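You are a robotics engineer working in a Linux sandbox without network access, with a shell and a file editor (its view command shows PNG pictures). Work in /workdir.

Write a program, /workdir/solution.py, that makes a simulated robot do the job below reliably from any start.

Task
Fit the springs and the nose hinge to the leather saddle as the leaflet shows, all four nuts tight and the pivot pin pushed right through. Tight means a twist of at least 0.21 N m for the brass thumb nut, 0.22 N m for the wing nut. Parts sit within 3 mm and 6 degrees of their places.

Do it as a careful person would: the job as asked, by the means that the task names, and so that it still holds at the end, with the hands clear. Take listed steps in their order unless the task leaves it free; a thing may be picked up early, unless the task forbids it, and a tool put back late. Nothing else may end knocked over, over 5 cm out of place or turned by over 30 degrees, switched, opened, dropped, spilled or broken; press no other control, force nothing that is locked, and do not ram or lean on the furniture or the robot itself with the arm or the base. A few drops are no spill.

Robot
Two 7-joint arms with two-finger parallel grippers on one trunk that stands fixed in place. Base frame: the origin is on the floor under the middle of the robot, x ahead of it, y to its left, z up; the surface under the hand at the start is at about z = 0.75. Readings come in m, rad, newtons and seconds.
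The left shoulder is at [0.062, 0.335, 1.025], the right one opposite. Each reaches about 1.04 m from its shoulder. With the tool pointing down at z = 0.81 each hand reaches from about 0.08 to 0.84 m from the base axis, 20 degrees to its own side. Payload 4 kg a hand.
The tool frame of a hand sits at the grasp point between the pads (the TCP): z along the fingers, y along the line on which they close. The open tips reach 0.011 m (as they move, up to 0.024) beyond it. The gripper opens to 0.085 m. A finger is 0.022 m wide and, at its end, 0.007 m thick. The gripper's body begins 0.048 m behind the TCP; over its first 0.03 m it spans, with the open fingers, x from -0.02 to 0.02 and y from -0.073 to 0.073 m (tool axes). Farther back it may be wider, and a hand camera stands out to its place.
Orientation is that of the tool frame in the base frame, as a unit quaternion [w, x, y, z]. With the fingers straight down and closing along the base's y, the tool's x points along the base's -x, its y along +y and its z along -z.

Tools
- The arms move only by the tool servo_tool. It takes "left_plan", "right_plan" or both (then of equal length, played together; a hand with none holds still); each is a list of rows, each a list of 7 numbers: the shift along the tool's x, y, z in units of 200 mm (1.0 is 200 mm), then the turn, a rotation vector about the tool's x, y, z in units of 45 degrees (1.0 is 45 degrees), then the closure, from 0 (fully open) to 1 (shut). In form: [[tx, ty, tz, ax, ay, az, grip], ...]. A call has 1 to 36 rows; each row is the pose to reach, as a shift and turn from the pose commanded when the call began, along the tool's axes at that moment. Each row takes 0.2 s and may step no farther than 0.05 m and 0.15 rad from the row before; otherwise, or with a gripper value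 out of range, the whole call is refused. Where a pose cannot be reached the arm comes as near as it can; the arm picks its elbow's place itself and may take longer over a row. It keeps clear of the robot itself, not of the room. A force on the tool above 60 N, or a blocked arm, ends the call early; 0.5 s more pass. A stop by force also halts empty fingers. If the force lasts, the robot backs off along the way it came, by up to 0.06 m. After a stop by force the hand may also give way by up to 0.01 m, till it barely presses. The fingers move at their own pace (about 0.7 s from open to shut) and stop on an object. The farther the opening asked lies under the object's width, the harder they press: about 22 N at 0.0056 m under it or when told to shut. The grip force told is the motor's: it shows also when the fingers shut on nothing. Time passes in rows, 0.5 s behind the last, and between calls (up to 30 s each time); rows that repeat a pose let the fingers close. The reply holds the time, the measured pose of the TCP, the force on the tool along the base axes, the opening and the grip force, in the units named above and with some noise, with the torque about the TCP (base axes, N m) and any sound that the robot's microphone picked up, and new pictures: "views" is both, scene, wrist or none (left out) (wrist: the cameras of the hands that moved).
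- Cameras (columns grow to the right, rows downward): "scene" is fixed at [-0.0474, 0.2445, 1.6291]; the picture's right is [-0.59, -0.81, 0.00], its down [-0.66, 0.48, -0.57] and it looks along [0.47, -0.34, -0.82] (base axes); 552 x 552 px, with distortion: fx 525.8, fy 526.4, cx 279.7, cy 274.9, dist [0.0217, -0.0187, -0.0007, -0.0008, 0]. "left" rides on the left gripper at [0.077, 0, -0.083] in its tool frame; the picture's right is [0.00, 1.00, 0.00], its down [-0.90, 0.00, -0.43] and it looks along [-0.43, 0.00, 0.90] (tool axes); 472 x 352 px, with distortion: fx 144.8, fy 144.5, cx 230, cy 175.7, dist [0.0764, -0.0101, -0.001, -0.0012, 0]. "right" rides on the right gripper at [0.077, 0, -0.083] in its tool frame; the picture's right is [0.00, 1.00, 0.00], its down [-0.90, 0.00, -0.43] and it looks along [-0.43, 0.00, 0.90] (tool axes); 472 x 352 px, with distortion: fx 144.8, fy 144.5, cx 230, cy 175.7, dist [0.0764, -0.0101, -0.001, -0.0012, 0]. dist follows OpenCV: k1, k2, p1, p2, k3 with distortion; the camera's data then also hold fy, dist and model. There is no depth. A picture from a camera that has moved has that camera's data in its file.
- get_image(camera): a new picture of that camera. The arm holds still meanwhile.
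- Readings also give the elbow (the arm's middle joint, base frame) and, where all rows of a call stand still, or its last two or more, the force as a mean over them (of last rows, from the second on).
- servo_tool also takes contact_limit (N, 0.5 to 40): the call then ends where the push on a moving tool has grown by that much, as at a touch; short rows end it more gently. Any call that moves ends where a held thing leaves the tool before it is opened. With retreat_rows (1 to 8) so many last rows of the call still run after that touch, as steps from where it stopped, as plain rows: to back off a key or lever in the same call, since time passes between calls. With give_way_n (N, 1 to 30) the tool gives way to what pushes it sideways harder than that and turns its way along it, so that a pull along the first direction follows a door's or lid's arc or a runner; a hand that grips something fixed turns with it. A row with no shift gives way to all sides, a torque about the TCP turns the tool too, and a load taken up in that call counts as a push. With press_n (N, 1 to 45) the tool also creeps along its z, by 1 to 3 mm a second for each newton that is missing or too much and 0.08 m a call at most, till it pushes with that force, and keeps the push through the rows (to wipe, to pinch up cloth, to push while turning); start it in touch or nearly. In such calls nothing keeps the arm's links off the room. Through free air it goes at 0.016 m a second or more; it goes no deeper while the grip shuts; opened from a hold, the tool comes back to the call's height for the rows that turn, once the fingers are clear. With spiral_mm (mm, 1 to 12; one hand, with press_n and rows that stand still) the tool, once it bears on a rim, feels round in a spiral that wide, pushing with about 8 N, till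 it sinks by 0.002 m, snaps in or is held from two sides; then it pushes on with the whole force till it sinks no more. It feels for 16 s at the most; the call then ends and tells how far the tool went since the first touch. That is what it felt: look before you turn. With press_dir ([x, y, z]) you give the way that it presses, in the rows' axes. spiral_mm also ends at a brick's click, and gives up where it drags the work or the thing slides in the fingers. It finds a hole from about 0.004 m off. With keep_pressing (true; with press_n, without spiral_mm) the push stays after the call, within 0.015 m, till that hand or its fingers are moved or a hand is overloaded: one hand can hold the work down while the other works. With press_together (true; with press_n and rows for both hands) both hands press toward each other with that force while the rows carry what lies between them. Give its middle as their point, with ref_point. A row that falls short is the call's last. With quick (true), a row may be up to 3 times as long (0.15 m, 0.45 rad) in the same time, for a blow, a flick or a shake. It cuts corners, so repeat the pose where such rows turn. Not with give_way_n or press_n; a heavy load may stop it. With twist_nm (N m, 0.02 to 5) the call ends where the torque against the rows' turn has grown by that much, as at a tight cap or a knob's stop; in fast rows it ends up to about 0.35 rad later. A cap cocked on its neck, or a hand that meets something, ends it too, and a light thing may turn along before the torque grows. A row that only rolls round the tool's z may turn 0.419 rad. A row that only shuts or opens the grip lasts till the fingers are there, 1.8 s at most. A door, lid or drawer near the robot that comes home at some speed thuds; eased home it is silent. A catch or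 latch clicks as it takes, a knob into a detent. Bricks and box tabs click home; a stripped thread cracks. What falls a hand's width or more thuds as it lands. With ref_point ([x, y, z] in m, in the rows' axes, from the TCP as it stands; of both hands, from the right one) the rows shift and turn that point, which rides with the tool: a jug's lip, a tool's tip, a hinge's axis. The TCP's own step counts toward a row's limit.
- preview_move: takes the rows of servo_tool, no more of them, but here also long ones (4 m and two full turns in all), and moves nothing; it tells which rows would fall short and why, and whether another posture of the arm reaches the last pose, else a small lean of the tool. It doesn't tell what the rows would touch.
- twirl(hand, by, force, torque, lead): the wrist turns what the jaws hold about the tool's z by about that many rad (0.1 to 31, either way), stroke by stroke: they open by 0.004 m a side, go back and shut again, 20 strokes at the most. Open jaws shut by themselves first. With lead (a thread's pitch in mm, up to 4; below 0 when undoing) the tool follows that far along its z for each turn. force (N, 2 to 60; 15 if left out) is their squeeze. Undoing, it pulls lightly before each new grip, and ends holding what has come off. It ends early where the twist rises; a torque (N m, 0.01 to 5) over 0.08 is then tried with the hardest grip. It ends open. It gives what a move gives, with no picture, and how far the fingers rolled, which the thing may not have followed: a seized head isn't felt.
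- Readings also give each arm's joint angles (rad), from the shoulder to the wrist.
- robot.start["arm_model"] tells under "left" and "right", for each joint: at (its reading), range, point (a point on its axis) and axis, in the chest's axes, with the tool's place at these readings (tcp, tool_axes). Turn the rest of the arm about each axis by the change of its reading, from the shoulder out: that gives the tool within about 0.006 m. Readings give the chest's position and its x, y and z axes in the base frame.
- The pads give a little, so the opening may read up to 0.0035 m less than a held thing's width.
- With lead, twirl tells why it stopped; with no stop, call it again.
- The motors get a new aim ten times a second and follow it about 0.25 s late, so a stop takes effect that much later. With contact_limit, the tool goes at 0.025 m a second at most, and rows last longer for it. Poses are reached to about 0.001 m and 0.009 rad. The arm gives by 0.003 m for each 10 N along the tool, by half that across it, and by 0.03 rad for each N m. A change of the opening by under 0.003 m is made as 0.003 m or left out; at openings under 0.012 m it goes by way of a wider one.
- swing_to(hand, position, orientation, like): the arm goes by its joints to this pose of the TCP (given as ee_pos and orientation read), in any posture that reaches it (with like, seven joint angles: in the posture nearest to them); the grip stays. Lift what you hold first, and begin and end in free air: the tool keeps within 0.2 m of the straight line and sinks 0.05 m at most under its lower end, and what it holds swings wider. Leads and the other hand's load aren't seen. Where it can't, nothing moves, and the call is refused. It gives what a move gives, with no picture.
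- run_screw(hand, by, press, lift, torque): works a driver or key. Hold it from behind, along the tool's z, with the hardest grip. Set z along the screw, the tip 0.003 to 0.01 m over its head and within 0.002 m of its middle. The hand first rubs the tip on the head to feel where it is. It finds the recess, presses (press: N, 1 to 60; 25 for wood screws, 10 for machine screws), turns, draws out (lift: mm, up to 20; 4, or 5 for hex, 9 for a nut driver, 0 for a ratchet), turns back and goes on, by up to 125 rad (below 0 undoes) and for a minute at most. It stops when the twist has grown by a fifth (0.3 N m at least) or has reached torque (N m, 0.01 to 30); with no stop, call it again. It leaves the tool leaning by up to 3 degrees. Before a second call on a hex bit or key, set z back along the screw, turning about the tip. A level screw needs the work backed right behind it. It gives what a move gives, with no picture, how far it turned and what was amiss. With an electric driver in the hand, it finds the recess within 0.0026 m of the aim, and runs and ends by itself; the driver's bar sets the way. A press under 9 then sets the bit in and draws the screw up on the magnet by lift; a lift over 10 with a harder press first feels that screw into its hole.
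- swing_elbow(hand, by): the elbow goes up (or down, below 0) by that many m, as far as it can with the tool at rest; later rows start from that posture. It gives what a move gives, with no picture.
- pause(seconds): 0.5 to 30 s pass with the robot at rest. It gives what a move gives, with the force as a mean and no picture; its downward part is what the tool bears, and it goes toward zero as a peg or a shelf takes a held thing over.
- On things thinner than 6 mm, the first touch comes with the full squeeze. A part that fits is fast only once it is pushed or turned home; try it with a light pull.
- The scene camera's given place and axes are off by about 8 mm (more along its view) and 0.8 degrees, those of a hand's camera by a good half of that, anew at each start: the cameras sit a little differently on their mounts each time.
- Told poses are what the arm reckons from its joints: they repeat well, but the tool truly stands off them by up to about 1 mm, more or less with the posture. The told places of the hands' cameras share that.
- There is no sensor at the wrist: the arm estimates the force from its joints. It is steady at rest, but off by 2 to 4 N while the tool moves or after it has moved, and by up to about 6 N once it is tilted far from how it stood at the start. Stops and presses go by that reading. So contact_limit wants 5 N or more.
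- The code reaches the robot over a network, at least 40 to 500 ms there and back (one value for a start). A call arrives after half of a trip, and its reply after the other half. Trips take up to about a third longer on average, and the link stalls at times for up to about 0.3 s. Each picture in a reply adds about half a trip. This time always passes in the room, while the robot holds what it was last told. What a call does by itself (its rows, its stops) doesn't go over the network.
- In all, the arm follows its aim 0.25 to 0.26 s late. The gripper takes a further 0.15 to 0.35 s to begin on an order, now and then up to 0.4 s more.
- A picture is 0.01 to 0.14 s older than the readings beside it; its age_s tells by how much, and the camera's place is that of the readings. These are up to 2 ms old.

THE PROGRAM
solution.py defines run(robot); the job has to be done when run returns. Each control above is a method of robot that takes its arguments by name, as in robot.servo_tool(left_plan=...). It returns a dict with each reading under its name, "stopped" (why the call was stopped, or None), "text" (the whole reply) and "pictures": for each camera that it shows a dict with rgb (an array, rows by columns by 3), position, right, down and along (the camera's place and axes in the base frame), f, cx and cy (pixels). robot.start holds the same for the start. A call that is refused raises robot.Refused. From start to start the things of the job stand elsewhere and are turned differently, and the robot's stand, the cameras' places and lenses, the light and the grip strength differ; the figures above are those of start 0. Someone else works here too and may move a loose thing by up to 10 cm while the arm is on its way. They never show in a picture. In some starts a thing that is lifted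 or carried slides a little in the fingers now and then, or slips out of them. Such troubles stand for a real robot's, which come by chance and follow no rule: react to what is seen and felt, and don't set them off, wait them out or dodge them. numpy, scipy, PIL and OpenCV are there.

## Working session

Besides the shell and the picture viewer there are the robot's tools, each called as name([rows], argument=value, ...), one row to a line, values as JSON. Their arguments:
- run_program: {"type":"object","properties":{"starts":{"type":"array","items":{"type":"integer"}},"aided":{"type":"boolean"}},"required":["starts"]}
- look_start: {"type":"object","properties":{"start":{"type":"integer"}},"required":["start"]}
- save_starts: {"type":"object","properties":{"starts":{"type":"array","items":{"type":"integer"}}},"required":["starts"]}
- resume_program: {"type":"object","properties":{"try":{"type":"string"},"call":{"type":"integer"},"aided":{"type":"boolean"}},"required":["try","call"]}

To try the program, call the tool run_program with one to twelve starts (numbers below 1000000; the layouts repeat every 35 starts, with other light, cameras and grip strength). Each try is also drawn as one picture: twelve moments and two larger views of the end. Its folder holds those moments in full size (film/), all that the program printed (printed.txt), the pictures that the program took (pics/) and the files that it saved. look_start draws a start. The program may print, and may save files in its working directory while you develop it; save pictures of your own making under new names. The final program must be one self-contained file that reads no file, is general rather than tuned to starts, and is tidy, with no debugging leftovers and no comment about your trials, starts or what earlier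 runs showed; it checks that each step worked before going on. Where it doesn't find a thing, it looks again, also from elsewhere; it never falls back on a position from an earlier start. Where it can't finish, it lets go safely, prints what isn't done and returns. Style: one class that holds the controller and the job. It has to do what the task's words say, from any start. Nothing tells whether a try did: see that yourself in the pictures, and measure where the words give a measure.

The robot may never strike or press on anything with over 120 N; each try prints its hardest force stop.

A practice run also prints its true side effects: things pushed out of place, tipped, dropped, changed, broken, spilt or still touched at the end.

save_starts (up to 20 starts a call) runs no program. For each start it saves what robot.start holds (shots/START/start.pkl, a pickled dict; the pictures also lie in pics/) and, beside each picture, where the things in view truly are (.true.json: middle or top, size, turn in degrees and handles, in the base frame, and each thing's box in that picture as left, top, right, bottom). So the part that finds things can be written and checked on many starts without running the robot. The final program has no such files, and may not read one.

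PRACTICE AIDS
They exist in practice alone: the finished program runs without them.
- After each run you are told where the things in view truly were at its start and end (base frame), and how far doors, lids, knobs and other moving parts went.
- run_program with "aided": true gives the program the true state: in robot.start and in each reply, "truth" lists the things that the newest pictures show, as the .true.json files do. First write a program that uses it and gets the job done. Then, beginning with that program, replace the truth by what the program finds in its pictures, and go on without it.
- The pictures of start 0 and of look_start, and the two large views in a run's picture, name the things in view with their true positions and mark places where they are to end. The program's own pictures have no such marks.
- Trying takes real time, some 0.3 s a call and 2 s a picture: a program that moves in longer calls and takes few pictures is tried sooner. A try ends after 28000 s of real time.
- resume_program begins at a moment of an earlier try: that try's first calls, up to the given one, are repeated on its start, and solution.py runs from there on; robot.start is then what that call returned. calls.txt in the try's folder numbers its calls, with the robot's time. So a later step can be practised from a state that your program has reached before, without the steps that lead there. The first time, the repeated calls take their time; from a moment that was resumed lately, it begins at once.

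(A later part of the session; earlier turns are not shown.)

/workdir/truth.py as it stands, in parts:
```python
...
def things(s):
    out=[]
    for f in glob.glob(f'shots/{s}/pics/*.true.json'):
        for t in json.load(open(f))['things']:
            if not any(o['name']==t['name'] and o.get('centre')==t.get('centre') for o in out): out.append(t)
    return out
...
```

View /workdir/v/a.png

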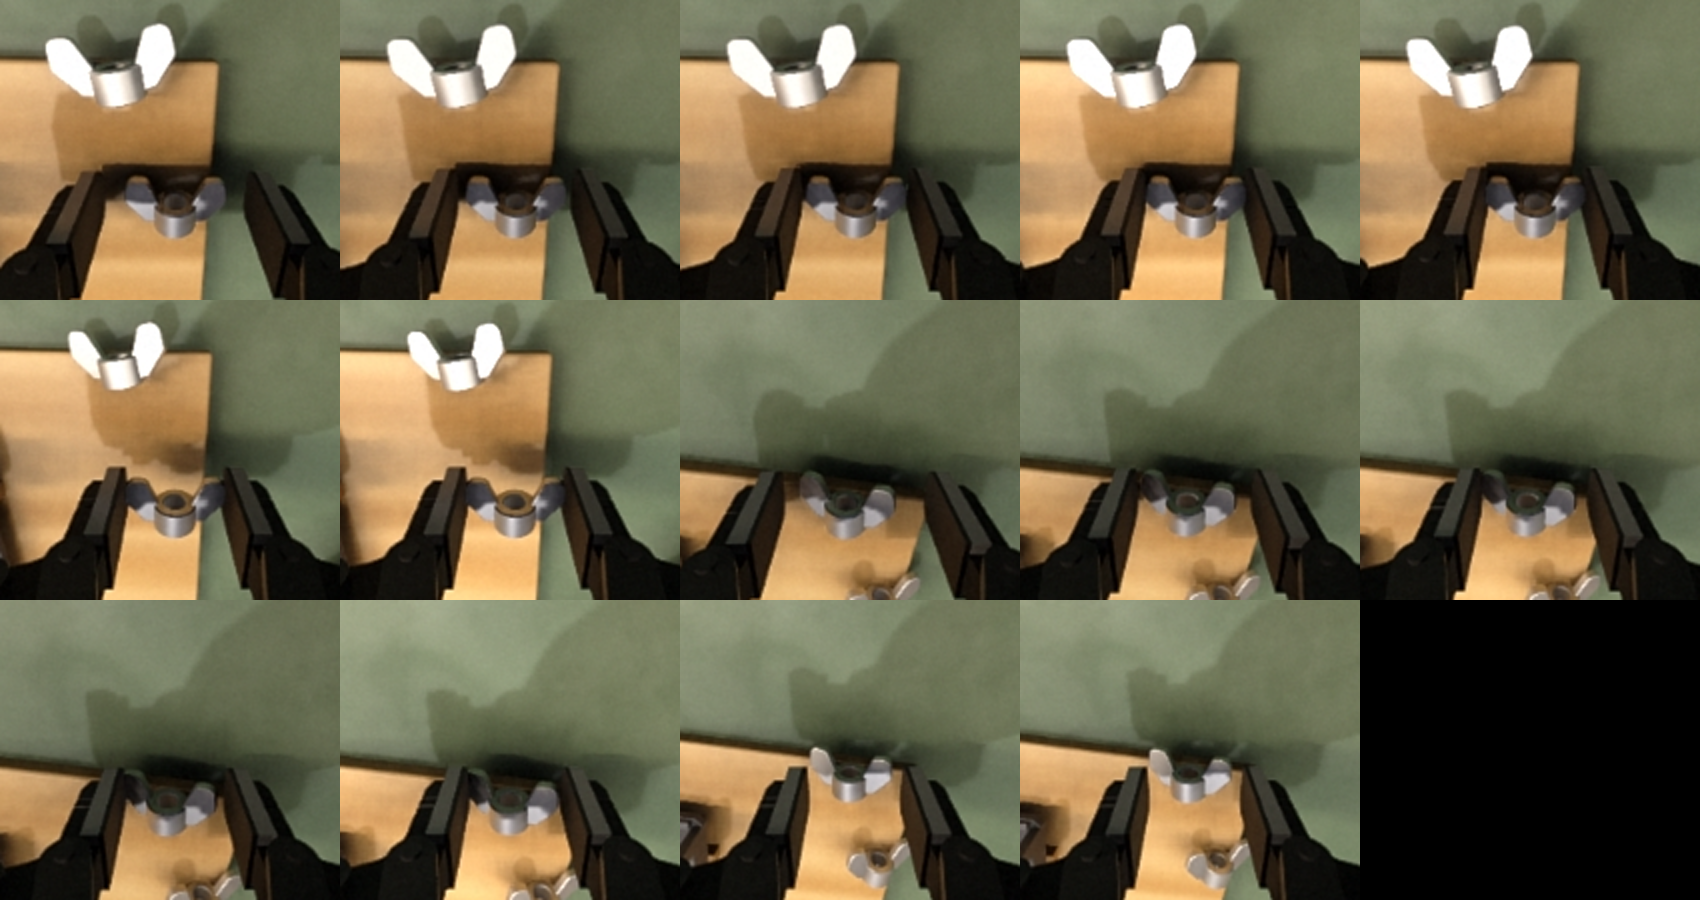

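```bash
cd /workdir; ls
```

```text
Ts.pkl
ba0.pkl
ba0.py
cam.py
last.sh
lib0.py
lib1.py
mont.py
ortho.py
pics
runs
shapefit.py
shots
show.sh
solution.py
src
start0
truth.py
v
```

```bash
cd /workdir; cat src/a_geom.py; cat lib1.py
```

```text
"""Fits the nose hinge and the springs to a leather saddle, in the order of its leaflet.

Parts are found by fitting solid models of them to the pictures of the hand cameras.
Poses are 4 x 4 matrices in metres; drawings of parts are in millimetres, angles in degrees.
"""
import itertools
from types import SimpleNamespace as Record

import cv2
import numpy as np
from scipy.optimize import least_squares
from scipy.spatial import ConvexHull, cKDTree
from scipy.spatial.transform import Rotation

MM = 1e-3
X, Y, Z = np.eye(3)


# ---------------------------------------------------------------- poses

def shift(*offset):
    pose = np.eye(4)
    pose[:3, 3] = np.ravel(offset)
    return pose


def turn(axis, degrees):
    pose = np.eye(4)
    pose[:3, :3] = cv2.Rodrigues(np.asarray(axis, float) * np.radians(degrees))[0]
    return pose


def nudge(step):
    """The pose of a small step: three shifts in mm and a rotation vector in degrees."""
    return shift(np.asarray(step[:3]) * MM) @ turn(step[3:], 1)


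def step_between(a, b):
    """The step for which a @ nudge(step) is b."""
    change = inverse(a) @ b
    return np.r_[change[:3, 3] / MM, Rotation.from_matrix(change[:3, :3]).as_rotvec(degrees=True)]


def inverse(pose):
    back = np.eye(4)
    back[:3, :3] = pose[:3, :3].T
    back[:3, 3] = -pose[:3, 3] @ pose[:3, :3]
    return back


def apply(pose, points):
    return np.asarray(points) @ pose[:3, :3].T + pose[:3, 3]


def unit(vectors):
    return vectors / np.maximum(np.linalg.norm(vectors, axis=-1, keepdims=True), 1e-12)


def heading(vector):
    return np.degrees(np.arctan2(vector[1], vector[0]))


def angle_between(a, b):
    return np.degrees(np.arccos(np.clip(a @ b, -1, 1)))


def wrap(degrees):
    return (degrees + 180) % 360 - 180


# ---------------------------------------------------------------- solid models

def prism(outline, low, high, axis=2):
    """Corners of a convex outline drawn out along an axis."""
    return np.vstack([np.insert(np.array(outline, float), axis, level, axis=1) for level in (low, high)])


def rod(radius, low, high, axis=2, at=(0, 0)):
    angles = np.linspace(0, 2 * np.pi, 32, endpoint=False)
    return prism(radius * np.c_[np.cos(angles), np.sin(angles)] + at, low, high, axis)


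def plate(a0, a1, b0, b1, low_chamfer=0, high_chamfer=0):
    """Outline of a rectangle with chamfers at the corners of its sides b0 and b1."""
    c, d = low_chamfer, high_chamfer
    return [(a0, b0 + c), (a0 + c, b0), (a1 - c, b0), (a1, b0 + c),
            (a1, b1 - d), (a1 - d, b1), (a0 + d, b1), (a0, b1 - d)]


def solid(pieces, holes=(), spacing=2.0):
    """A body made of convex pieces; holes are (centre, outward normal, radius) of round openings."""
    hulls = [ConvexHull(np.unique(piece, axis=0)) for piece in pieces]
    planes = [np.unique(hull.equations.round(6), axis=0) for hull in hulls]
    samples = []
    for hull in hulls:
        others = [faces for faces, other in zip(planes, hulls) if other is not hull]
        for i, neighbours in enumerate(hull.neighbors):
            for k, j in enumerate(neighbours):
                near, far = hull.equations[i, :3], hull.equations[j, :3]
                if j < i or near @ far > 0.9999:
                    continue
                a, b = hull.points[np.delete(hull.simplices[i], k)]
                count = max(1, round(np.linalg.norm(b - a) / spacing))
                for point in a + np.outer((np.arange(count) + 0.5) / count, b - a):
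                    if all((faces[:, :3] @ point + faces[:, 3]).max() > 0.05 for faces in others):
                        samples.append((point, (b - a) / count, near, far))
    outer = len(samples)
    for centre, normal, radius in holes:
        side = np.roll(normal, 1)
        for degrees in range(0, 360, 18):
            spoke = apply(turn(normal, degrees), side)
            samples.append((centre + radius * spoke, np.cross(normal, spoke) * radius * np.pi / 10, normal, normal))
    points, runs, near, far = np.array(samples, float).transpose(1, 0, 2)
    rim = np.arange(len(points)) >= outer
    return Record(pieces=[hull.points[hull.vertices] * MM for hull in hulls],
                  planes=[faces * [1, 1, 1, MM] for faces in planes],
                  points=points * MM, runs=runs * MM, near=near, far=far, rim=rim,
                  sharp=rim | ((near * far).sum(1) < 0.6))


def hidden_by(body, points, eye):
    """Which points (in the body's frame) the body hides from the eye."""
    rays = eye - points
    starts = points + 0.4 * MM * unit(rays)
    hidden = np.zeros(len(points), bool)
    for faces in body.planes:
        height = starts @ faces[:, :3].T + faces[:, 3] + 0.03 * MM
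        rate = rays @ faces[:, :3].T
        crossing = -height / np.where(rate == 0, 1e-12, rate)
        enters = np.where(rate < 0, crossing, 0).max(1)
        leaves = np.where(rate >= 0, crossing, 1).min(1)
        hidden |= np.maximum(enters, 0) < leaves
    return hidden


def visible_edges(body, eye):
    """Indices of the edge samples seen from the eye, and which of them lie on the outline."""
    rays = eye - body.points
    near, far = (rays * body.near).sum(1) > 0, (rays * body.far).sum(1) > 0
    index = np.flatnonzero((near != far) | (near & body.sharp))
    index = index[~hidden_by(body, body.points[index], eye)]
    return index, (near != far)[index]


# ---------------------------------------------------------------- cameras

def project(view, points):
    """Pixels of points in the base frame; those far outside the field of view land far outside the picture."""
    local = (np.asarray(points) - view.pose[:3, 3]) @ view.pose[:3, :3]
    depth = np.maximum(local[..., 2], 1e-4)
    x, y = np.clip(local[..., 0] / depth, -4, 4), np.clip(local[..., 1] / depth, -4, 4)
    r2 = np.minimum(x * x + y * y, 4.5)
    k1, k2, p1, p2, k3 = view.distortion
    gain = 1 + r2 * (k1 + r2 * (k2 + r2 * k3))
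    u = x * gain + 2 * p1 * x * y + p2 * (r2 + 2 * x * x)
    v = y * gain + 2 * p2 * x * y + p1 * (r2 + 2 * y * y)
    return np.stack([u, v], -1) * view.lens.diagonal()[:2] + view.lens[:2, 2]


def sight_lines(view, pixels):
    flat = cv2.undistortPointsIter(np.asarray(pixels, float).reshape(-1, 1, 2), view.lens, view.distortion,
                                   None, None, (cv2.TERM_CRITERIA_COUNT, 20, 0)).reshape(-1, 2)
    return unit(np.c_[flat, np.ones(len(flat))] @ view.pose[:3, :3].T)


def at_height(view, pixels, z):
    rays, eye = sight_lines(view, pixels), view.pose[:3, 3]
    return eye + rays * (z - eye[2]) / np.minimum(rays[:, 2:], -1e-3)


def in_picture(view, pixels, margin=3):
    return ((pixels > margin) & (pixels < np.array(view.rgb.shape[1::-1]) - 1 - margin)).all(-1)


def sample(image, pixels, method=cv2.INTER_LINEAR):
    """The image's values at a two-dimensional array of pixels."""
    return cv2.remap(image, pixels.astype(np.float32), None, method, borderMode=cv2.BORDER_REPLICATE)


import pickle
np.set_printoptions(suppress=True,linewidth=200,precision=2)
FLIP=turn(X,180)
SIDE={'left':1,'right':-1}
def tool(p,yaw,tilt=0,roll=0): return shift(p)@turn(Z,yaw)@turn(Y,tilt)@turn(X,roll)@FLIP
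def posture(hand,T):
    s=SIDE[hand]; S=np.array([0.06,0.33*s,1.025]); W=T[:3,3]-0.3095*T[:3,2]; d=np.linalg.norm(W-S); a,b=0.4208,0.3143
    if not 0.26<d<0.725: return None
    u=(W-S)/d; up=unit(Z-u*u[2]); al=(a*a-b*b+d*d)/(2*d); best=None
    for sw in range(-30,76,15):
        E=S+u*al+np.sqrt(a*a-al*al)*apply(turn(u,-s*sw),up); U,F=unit(E-S),unit(W-E); h=unit(np.cross(U,F))
        q123=Rotation.from_matrix(np.c_[np.cross(h,U),h,U]).as_euler('ZYZ',degrees=True)
        if abs(q123[2])>90: q123=np.array([wrap(q123[0]+180),-q123[1],wrap(q123[2]+180)])
        q567=Rotation.from_matrix(np.c_[np.cross(h,F),h,F].T@T[:3,:3]*[-1,-1,1]).as_euler('ZYZ',degrees=True)
        q=np.r_[q123,angle_between(U,F),q567]*[-s,1,s,1,s,1,s]
        if abs(q[5])>110 or abs(q[6])>165 or abs(q[4])>165: continue
        c=abs(sw-10)+3*max(0,30-q[5])
        if best is None or c<best[0]: best=c,q
    return None if best is None else best[1]
class B:
    def __init__(s,robot):
        s.r=robot; s.last=robot.start; s.w={h:0.085 for h in SIDE}; s.cmd={h:s.pose(h) for h in SIDE}; s.shots=[]
    def pose(s,h):
        T=shift(s.last[h+'_ee_pos']); T[:3,:3]=Rotation.from_quat(s.last[h+'_orientation'],scalar_first=True).as_matrix(); return T
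    def log(s,h,tag):
        r=s.last; extra=[l for l in r['text'].split('\n') if not l.startswith(('left_','right_','chest','clock','left joints','right joints'))]
        P=s.pose(h); e=step_between(s.cmd[h],P)
        if not getattr(s,"quiet",0) or r["stopped"]: print(f"{r['clock']} {tag} p",P[:3,3]*1e3,'e',e.round(1),'F',r[h+'_contact_force'],'M',r[h+'_moment'],'w',round(r[h+'_grip_width']*1e3,1),r[h+'_gripper_force'],[x[:220].replace('the force on the tool changed by as much as was asked; the commanded pose now lies on the row\'s line, as far along as the tool got','TOUCH') for x in extra] or '')
        for c,p in (r.get('pictures') or {}).items():
            if c in SIDE: s.shots.append(dict(p,hand=c,tag=tag,pose=s.pose(c),width=r[c+'_grip_width'],truth=r.get('truth'))); pickle.dump(s.shots,open('shots.pkl','wb'))
    def rows(s,h,T,mm=45,deg=8):
        st=step_between(s.cmd[h],T); n=min(34,int(max(1,np.ceil(np.linalg.norm(st[:3])/mm),np.ceil(np.linalg.norm(st[3:])/deg))))
        return [[float(v) for v in st*i/n/[200,200,200,45,45,45]]+[float(np.clip(1-s.w[h]/0.085,0,1))] for i in range(1,n+1)]
    def go(s,h,T=None,w=None,tag='go',hold=0,mm=45,deg=8,views='none',**kw):
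        if T is None: T=s.cmd[h]
        if w is not None: s.w[h]=w
        rows=s.rows(h,T,mm,deg); rows+=rows[-1:]*hold
        s.last=s.r.servo_tool(**{h+'_plan':rows},views=views,**kw); s.cmd[h]=T; s.log(h,tag)
        if s.last['stopped'] or 'press_n' in kw: s.cmd[h]=s.pose(h)
        return s.last
    def swing(s,h,T):
        q=posture(h,T); s.last=s.r.swing_to(hand=h,position=T[:3,3].tolist(),orientation=Rotation.from_matrix(T[:3,:3]).as_quat(scalar_first=True).tolist(),like=np.radians(q).tolist())
        s.cmd[h]=T; s.log(h,'swing'); print('   q',q.round(),np.degrees(s.last[h+'_joint angles']).round())
    def pic(s,h,tag):
        r=s.r.get_image(camera=h); s.last={**s.last,**r}; s.log(h,tag)
    def truth(s,name,near=None):
        l=[t for t in s.last.get('truth') or [] if name in t['name']]
        if near is not None and l: l=[min(l,key=lambda t:np.linalg.norm(np.array(t['centre'])-near))]
        print('   TRUTH',[(t['name'],t['centre'],t['yaw'],t['tilt']) for t in l]); return l
def ext(w): return (24.4-55+np.sqrt(55**2-((w*1e3-12)/2)**2))*MM
SADDLE=shift(0.5546,-0.1711,0.75)@turn(Z,-0.41)
BIAS={'left':shift(0.0003,0.0013,0),'right':shift(-0.00015,-0.0002,0)}
def up(T,d): return shift(0,0,d)@T
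def held(x,z,w,yaw=0,tilt=0):
    "tool pose in the part frame with the middle of the tips at (x,0,z) mm"
    return tool([x*MM,0,z*MM],yaw,tilt)@shift(0,0,-ext(w*MM))
def pick(b,h,P,G,w,swing=True,lift=0.09):
    T=P@G; b.quiet=True
    if swing: b.swing(h,up(T,0.12))
    else: b.go(h,up(T,0.09))
    b.go(h,up(T,0.03),w=(w+14)*MM,hold=1); b.go(h,T,mm=10,hold=1); b.quiet=False; b.go(h,w=0,tag='grip',views='wrist'); b.quiet=True; b.go(h,up(T,lift)); b.quiet=False
def peck(b,h,T,top,depth,need=0.003,way=-Z):
    "T seated pose; top: travel from first touch to seated"
    hexa=[(0,0)]+[(r*np.cos(a),r*np.sin(a)) for r,n in((1,6),(2,12)) for a in np.arange(n)*2*np.pi/n]
    u=unit(np.cross(way,X+.01*Z)); v=np.cross(way,u)
    for dx,dy in hexa:
        P=shift((u*dx+v*dy)*MM)@T; b.quiet=True
        b.go(h,shift(-way*(top+0.003))@P,hold=1); b.quiet=False
        b.go(h,shift(-way*(top-depth))@P,contact_limit=5,mm=1,tag=f'peck {dx:.1f} {dy:.1f}')
        got=top-(T[:3,3]-b.pose(h)[:3,3])@way; print('     depth',round(got*1e3,1))
        if got>need: return True
def release(b,h,w,lift=0.08):
    b.quiet=True; b.go(h,w=(w+10)*MM); b.go(h,up(b.cmd[h],lift),views='wrist',tag='released'); b.quiet=False
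```

```bash
cd /workdir; cat solution.py | sed -n '/^def release/,$p'; cat last.sh show.sh mont.py truth.py cam.py; ls runs
```

```text
def release(b,h,w,lift=0.08):
    b.quiet=True; b.go(h,w=(w+10)*MM); b.go(h,up(b.cmd[h],lift),views='wrist',tag='released'); b.quiet=False
def run(robot):
    b=B(robot); h='right'
    b.swing('left',tool([0.35,0.35,1.0],-90))
    for P in (shift(.4435,-.3758,.7677)@turn(Z,4)@turn(Y,-90), shift(.381,-.399,.7677)@turn(Z,13)@shift(0.0105,0,0)@turn(Y,-90)):
        T=P@held(-5,14.5,38,0,90)@turn(Z,180)
        b.swing(h,up(T@turn(Z,40),0.1)); b.go(h,up(T,0.03),w=0.056); b.go(h,T,mm=10,views='wrist'); print(b.truth('wing'))
        for w in (46,43,40,37):
            b.go(h,w=w*MM,views='wrist',hold=1); b.truth('wing',P[:3,3])
        b.go(h,up(T,0.02),views='wrist',mm=5); b.truth('wing',P[:3,3])
        b.go(h,hold=30,views='wrist'); b.truth('wing',P[:3,3])
        b.go(h,up(T,0.002)); b.go(h,w=0.056); b.go(h,up(T,0.1))
    print('\n'*2500)
#!/bin/bash
d=$(ls -d runs/* | tail -1); echo $d; grep -v '^$' $d/printed.txt | tr -s ' '
#!/bin/bash
./last.sh | sed -e 's/M \[[^]]*, \([^],]*\)\]/Mz \1/' -e 's/ e \[[^]]*\]//' -e 's/stopped in row [0-9]* ([a-z]* hand): //' | grep -v '^ q \[' | cut -c1-${2:-260}
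python3 - <<P
import pickle,glob
S=pickle.load(open(sorted(glob.glob('runs/*/shots.pkl'))[-1],'rb'))
from mont import *
mont([cv2.resize(s['rgb'][110:260,145:315],None,fx=2,fy=2,interpolation=cv2.INTER_CUBIC) for s in S[-${1:-10}:]],5)
P
import cv2,numpy as np
def mont(ims,n,path='v/a.png',rgb=True):
    h=max(i.shape[0] for i in ims); w=max(i.shape[1] for i in ims)
    ims=[cv2.copyMakeBorder(np.ascontiguousarray(i if i.ndim==3 else np.dstack([i]*3)),0,h-i.shape[0],0,w-i.shape[1],0) for i in ims]
    while len(ims)%n: ims.append(ims[0]*0)
    m=np.vstack([np.hstack(ims[i:i+n]) for i in range(0,len(ims),n)])
    cv2.imwrite(path,m[:,:,::-1] if rgb else m)
import json,glob,collections
def things(s):
    out=[]
    for f in glob.glob(f'shots/{s}/pics/*.true.json'):
        for t in json.load(open(f))['things']:
            if not any(o['name']==t['name'] and o.get('centre')==t.get('centre') for o in out): out.append(t)
    return out
if __name__=='__main__':
    by=collections.defaultdict(list)
    for s in range(35):
        for t in things(s): by[t['name']].append((s,t))
    for n,l in by.items():
        print(n,len(l),set(tuple(t['size']) for s,t in l), set(k for s,t in l for k in t))
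        print('  x',min(t['centre'][0] for s,t in l),max(t['centre'][0] for s,t in l),' y',min(t['centre'][1] for s,t in l),max(t['centre'][1] for s,t in l))
        c=collections.defaultdict(list)
        for s,t in l: c[(t['tilt'],t['centre'][2])].append(s)
        for k in sorted(c): print('    tilt,z',k,c[k] if len(c[k])<14 else len(c[k]))
import numpy as np, cv2, json
class Cam:
    def __init__(s,p):
        s.p=np.array(p['position'],float); s.R=np.array([p['right'],p['down'],p['along']],float)
        s.K=np.array([[p['f'],0,p['cx']],[0,p.get('fy',p['f']),p['cy']],[0,0,1]]); s.d=np.array(p.get('dist',[0]*5),float)
        s.rgb=p.get('rgb')
    def ray(s,uv):
        uv=np.array(uv,float).reshape(-1,1,2)
        n=cv2.undistortPointsIter(uv,s.K,s.d,None,None,(3,50,1e-9)).reshape(-1,2)
        r=np.c_[n,np.ones(len(n))]@s.R
        return r/np.linalg.norm(r,axis=1,keepdims=True)
    def at(s,uv,z):
        r=s.ray(uv); return s.p+r*((z-s.p[2])/r[:,2:3])
    def proj(s,P):
        c=(np.array(P,float).reshape(-1,3)-s.p)@s.R.T
        x,y=c[:,0]/c[:,2],c[:,1]/c[:,2]; r2=x*x+y*y; k1,k2,p1,p2,k3=s.d
        g=1+k1*r2+k2*r2*r2+k3*r2**3
        return np.c_[s.K[0,0]*(x*g+2*p1*x*y+p2*(r2+2*x*x))+s.K[0,2], s.K[1,1]*(y*g+p1*(r2+2*y*y)+2*p2*x*y)+s.K[1,2]]
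def load(path):
    p=json.load(open(path.replace('.png','.json'))); p['rgb']=cv2.imread(path)[:,:,::-1].copy(); return Cam(p)
003_start0
004_start0
005_start0
006_start0
007_start0
008_start0
009_start0
010_start0
```

View /workdir/start0/pics/000_scene.png

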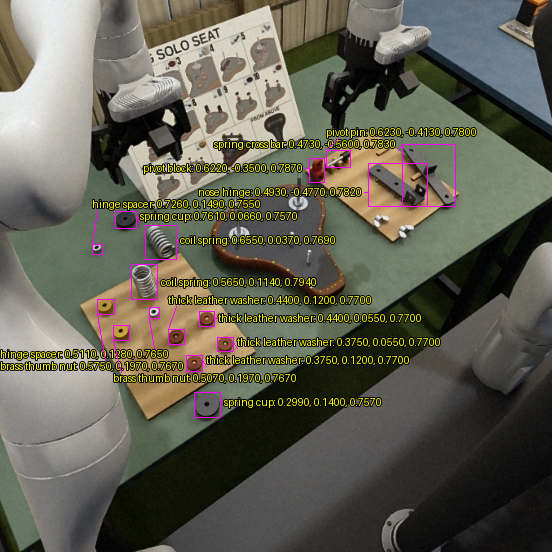

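View /workdir/runs/009_start0/film.png

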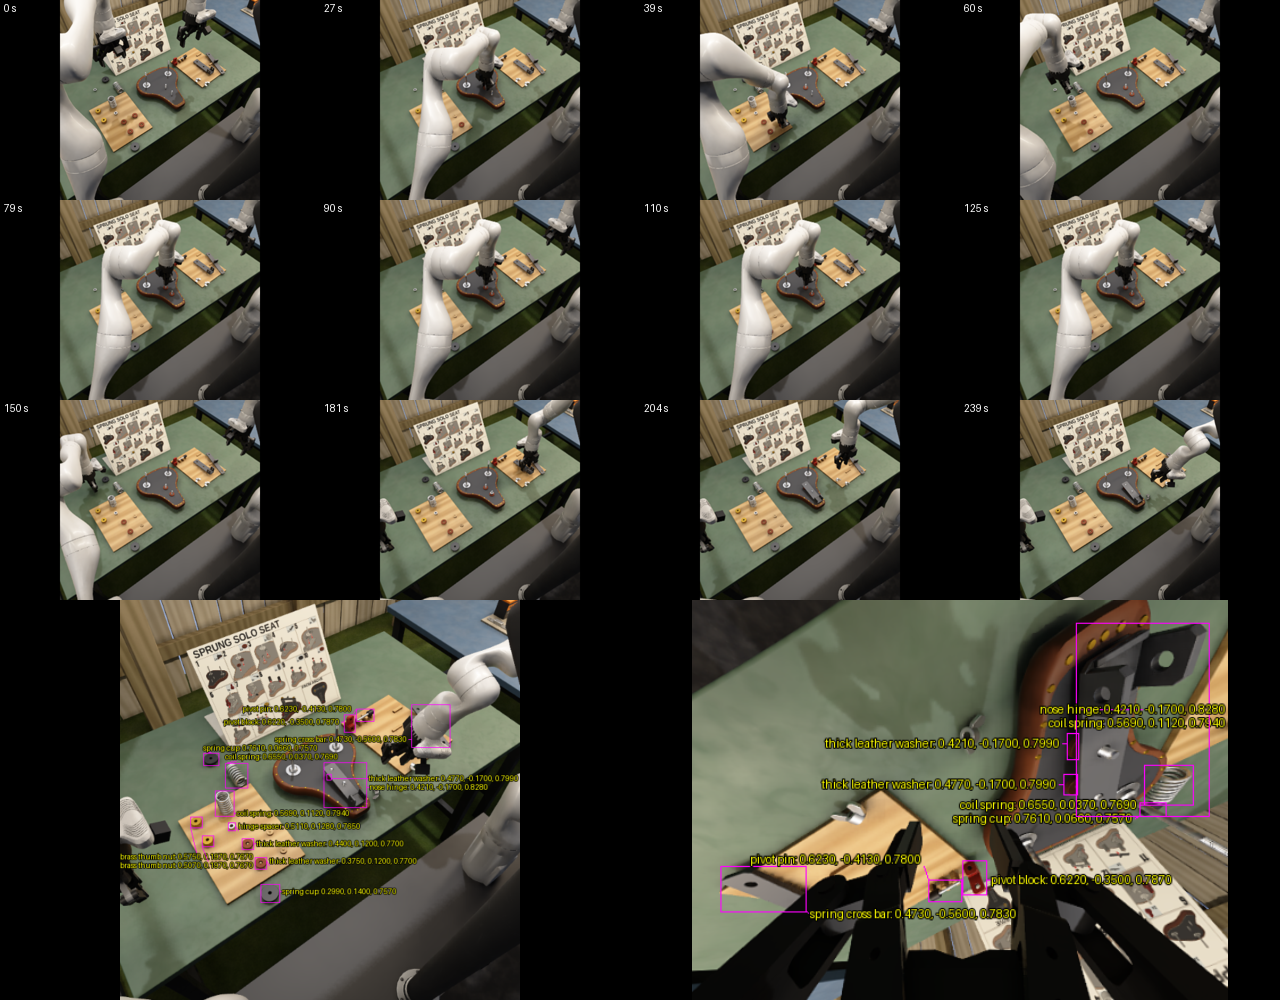

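```bash
cd /workdir; ls runs/009_start0; cat runs/009_start0/calls.txt | cut -c1-140 | head -100; python3 -c "
from truth import things
for t in things(0): print(t['name'],t['centre'],t['yaw'],t['tilt'],t['size'])"
```

```text
calls.txt
film
film.png
pics
printed.txt
shots.pkl
solution.py
1 2.6 s swing_to
2 8.9 s swing_to
3 10.9 s servo_tool
4 12.7 s servo_tool
5 15.1 s servo_tool
6 16.4 s servo_tool
7 18.5 s servo_tool
8 19.7 s servo_tool
9 27.4 s servo_tool
10 28.6 s servo_tool
11 30.0 s servo_tool
12 33.9 s swing_to
13 35.3 s servo_tool
14 37.2 s servo_tool
15 39.3 s servo_tool
16 40.8 s servo_tool
17 42.9 s servo_tool
18 44.1 s servo_tool
19 47.5 s servo_tool
20 49.0 s servo_tool
21 50.6 s servo_tool
22 53.4 s swing_to
23 54.8 s servo_tool
24 56.7 s servo_tool
25 58.4 s servo_tool
26 60.5 s servo_tool
27 62.7 s servo_tool
28 64.4 s servo_tool
29 67.0 s servo_tool
30 68.3 s servo_tool
31 70.9 s servo_tool
32 72.1 s servo_tool
33 74.7 s servo_tool
34 75.9 s servo_tool
35 78.8 s servo_tool
36 80.0 s servo_tool
37 82.6 s servo_tool
38 83.8 s servo_tool
39 86.4 s servo_tool
40 87.6 s servo_tool
41 90.5 s servo_tool
42 91.8 s servo_tool
43 94.5 s servo_tool
44 95.8 s servo_tool
45 98.5 s servo_tool
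46 99.7 s servo_tool
47 102.3 s servo_tool
48 103.6 s servo_tool
49 106.0 s servo_tool
50 107.3 s servo_tool
51 109.8 s servo_tool
52 111.0 s servo_tool
53 113.6 s servo_tool
54 114.8 s servo_tool
55 117.7 s servo_tool
56 118.9 s servo_tool
57 121.3 s servo_tool
58 122.5 s servo_tool
59 125.0 s servo_tool
60 126.2 s servo_tool
61 128.9 s servo_tool
62 130.1 s servo_tool
63 132.7 s servo_tool
64 133.9 s servo_tool
65 136.6 s servo_tool
66 138.2 s servo_tool
67 140.5 s servo_tool
68 144.3 s swing_to
69 145.7 s servo_tool
70 147.6 s servo_tool
71 149.8 s servo_tool
72 151.8 s servo_tool
73 154.9 s servo_tool
74 156.5 s servo_tool
75 160.7 s servo_tool
76 162.4 s servo_tool
77 164.6 s servo_tool
78 171.9 s swing_to
79 177.8 s swing_to
80 179.3 s servo_tool
81 181.1 s servo_tool
82 183.3 s servo_tool
83 184.8 s servo_tool
84 187.9 s servo_tool
85 189.3 s servo_tool
86 191.6 s servo_tool
87 193.6 s servo_tool
88 198.4 s servo_tool
89 199.9 s servo_tool
90 201.3 s servo_tool
91 204.1 s swing_to
92 205.6 s servo_tool
93 207.4 s servo_tool
94 209.6 s servo_tool
95 210.8 s servo_tool
96 213.8 s servo_tool
97 215.1 s servo_tool
98 217.2 s servo_tool
99 218.7 s servo_tool
100 219.7 s servo_tool
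coil spring [0.655, 0.037, 0.769] -90.0 90 [0.038, 0.038, 0.068]
spring cup [0.761, 0.066, 0.757] -172.0 0 [0.042, 0.042, 0.014]
thick leather washer [0.44, 0.12, 0.77] -90.0 0 [0.028, 0.028, 0.006]
coil spring [0.565, 0.114, 0.794] 123.0 0 [0.038, 0.038, 0.068]
spring cup [0.299, 0.14, 0.757] 141.0 0 [0.042, 0.042, 0.014]
thick leather washer [0.44, 0.055, 0.77] -90.0 0 [0.028, 0.028, 0.006]
spring cross bar [0.473, -0.56, 0.783] -11.0 5 [0.188, 0.028, 0.032]
thick leather washer [0.375, 0.12, 0.77] -90.0 0 [0.028, 0.028, 0.006]
hinge spacer [0.511, 0.128, 0.765] 155.0 0 [0.018, 0.018, 0.011]
thick leather washer [0.375, 0.055, 0.77] -90.0 0 [0.028, 0.028, 0.006]
hinge spacer [0.726, 0.149, 0.755] 16.0 0 [0.018, 0.018, 0.011]
nose hinge [0.493, -0.477, 0.782] -86.0 0 [0.038, 0.145, 0.028]
pivot block [0.622, -0.35, 0.787] -1.0 0 [0.027, 0.024, 0.054]
pivot pin [0.623, -0.413, 0.78] -86.0 0 [0.068, 0.017, 0.017]
brass thumb nut [0.575, 0.197, 0.767] -90.0 0 [0.028, 0.028, 0.015]
brass thumb nut [0.507, 0.197, 0.767] -90.0 0 [0.028, 0.028, 0.015]
```

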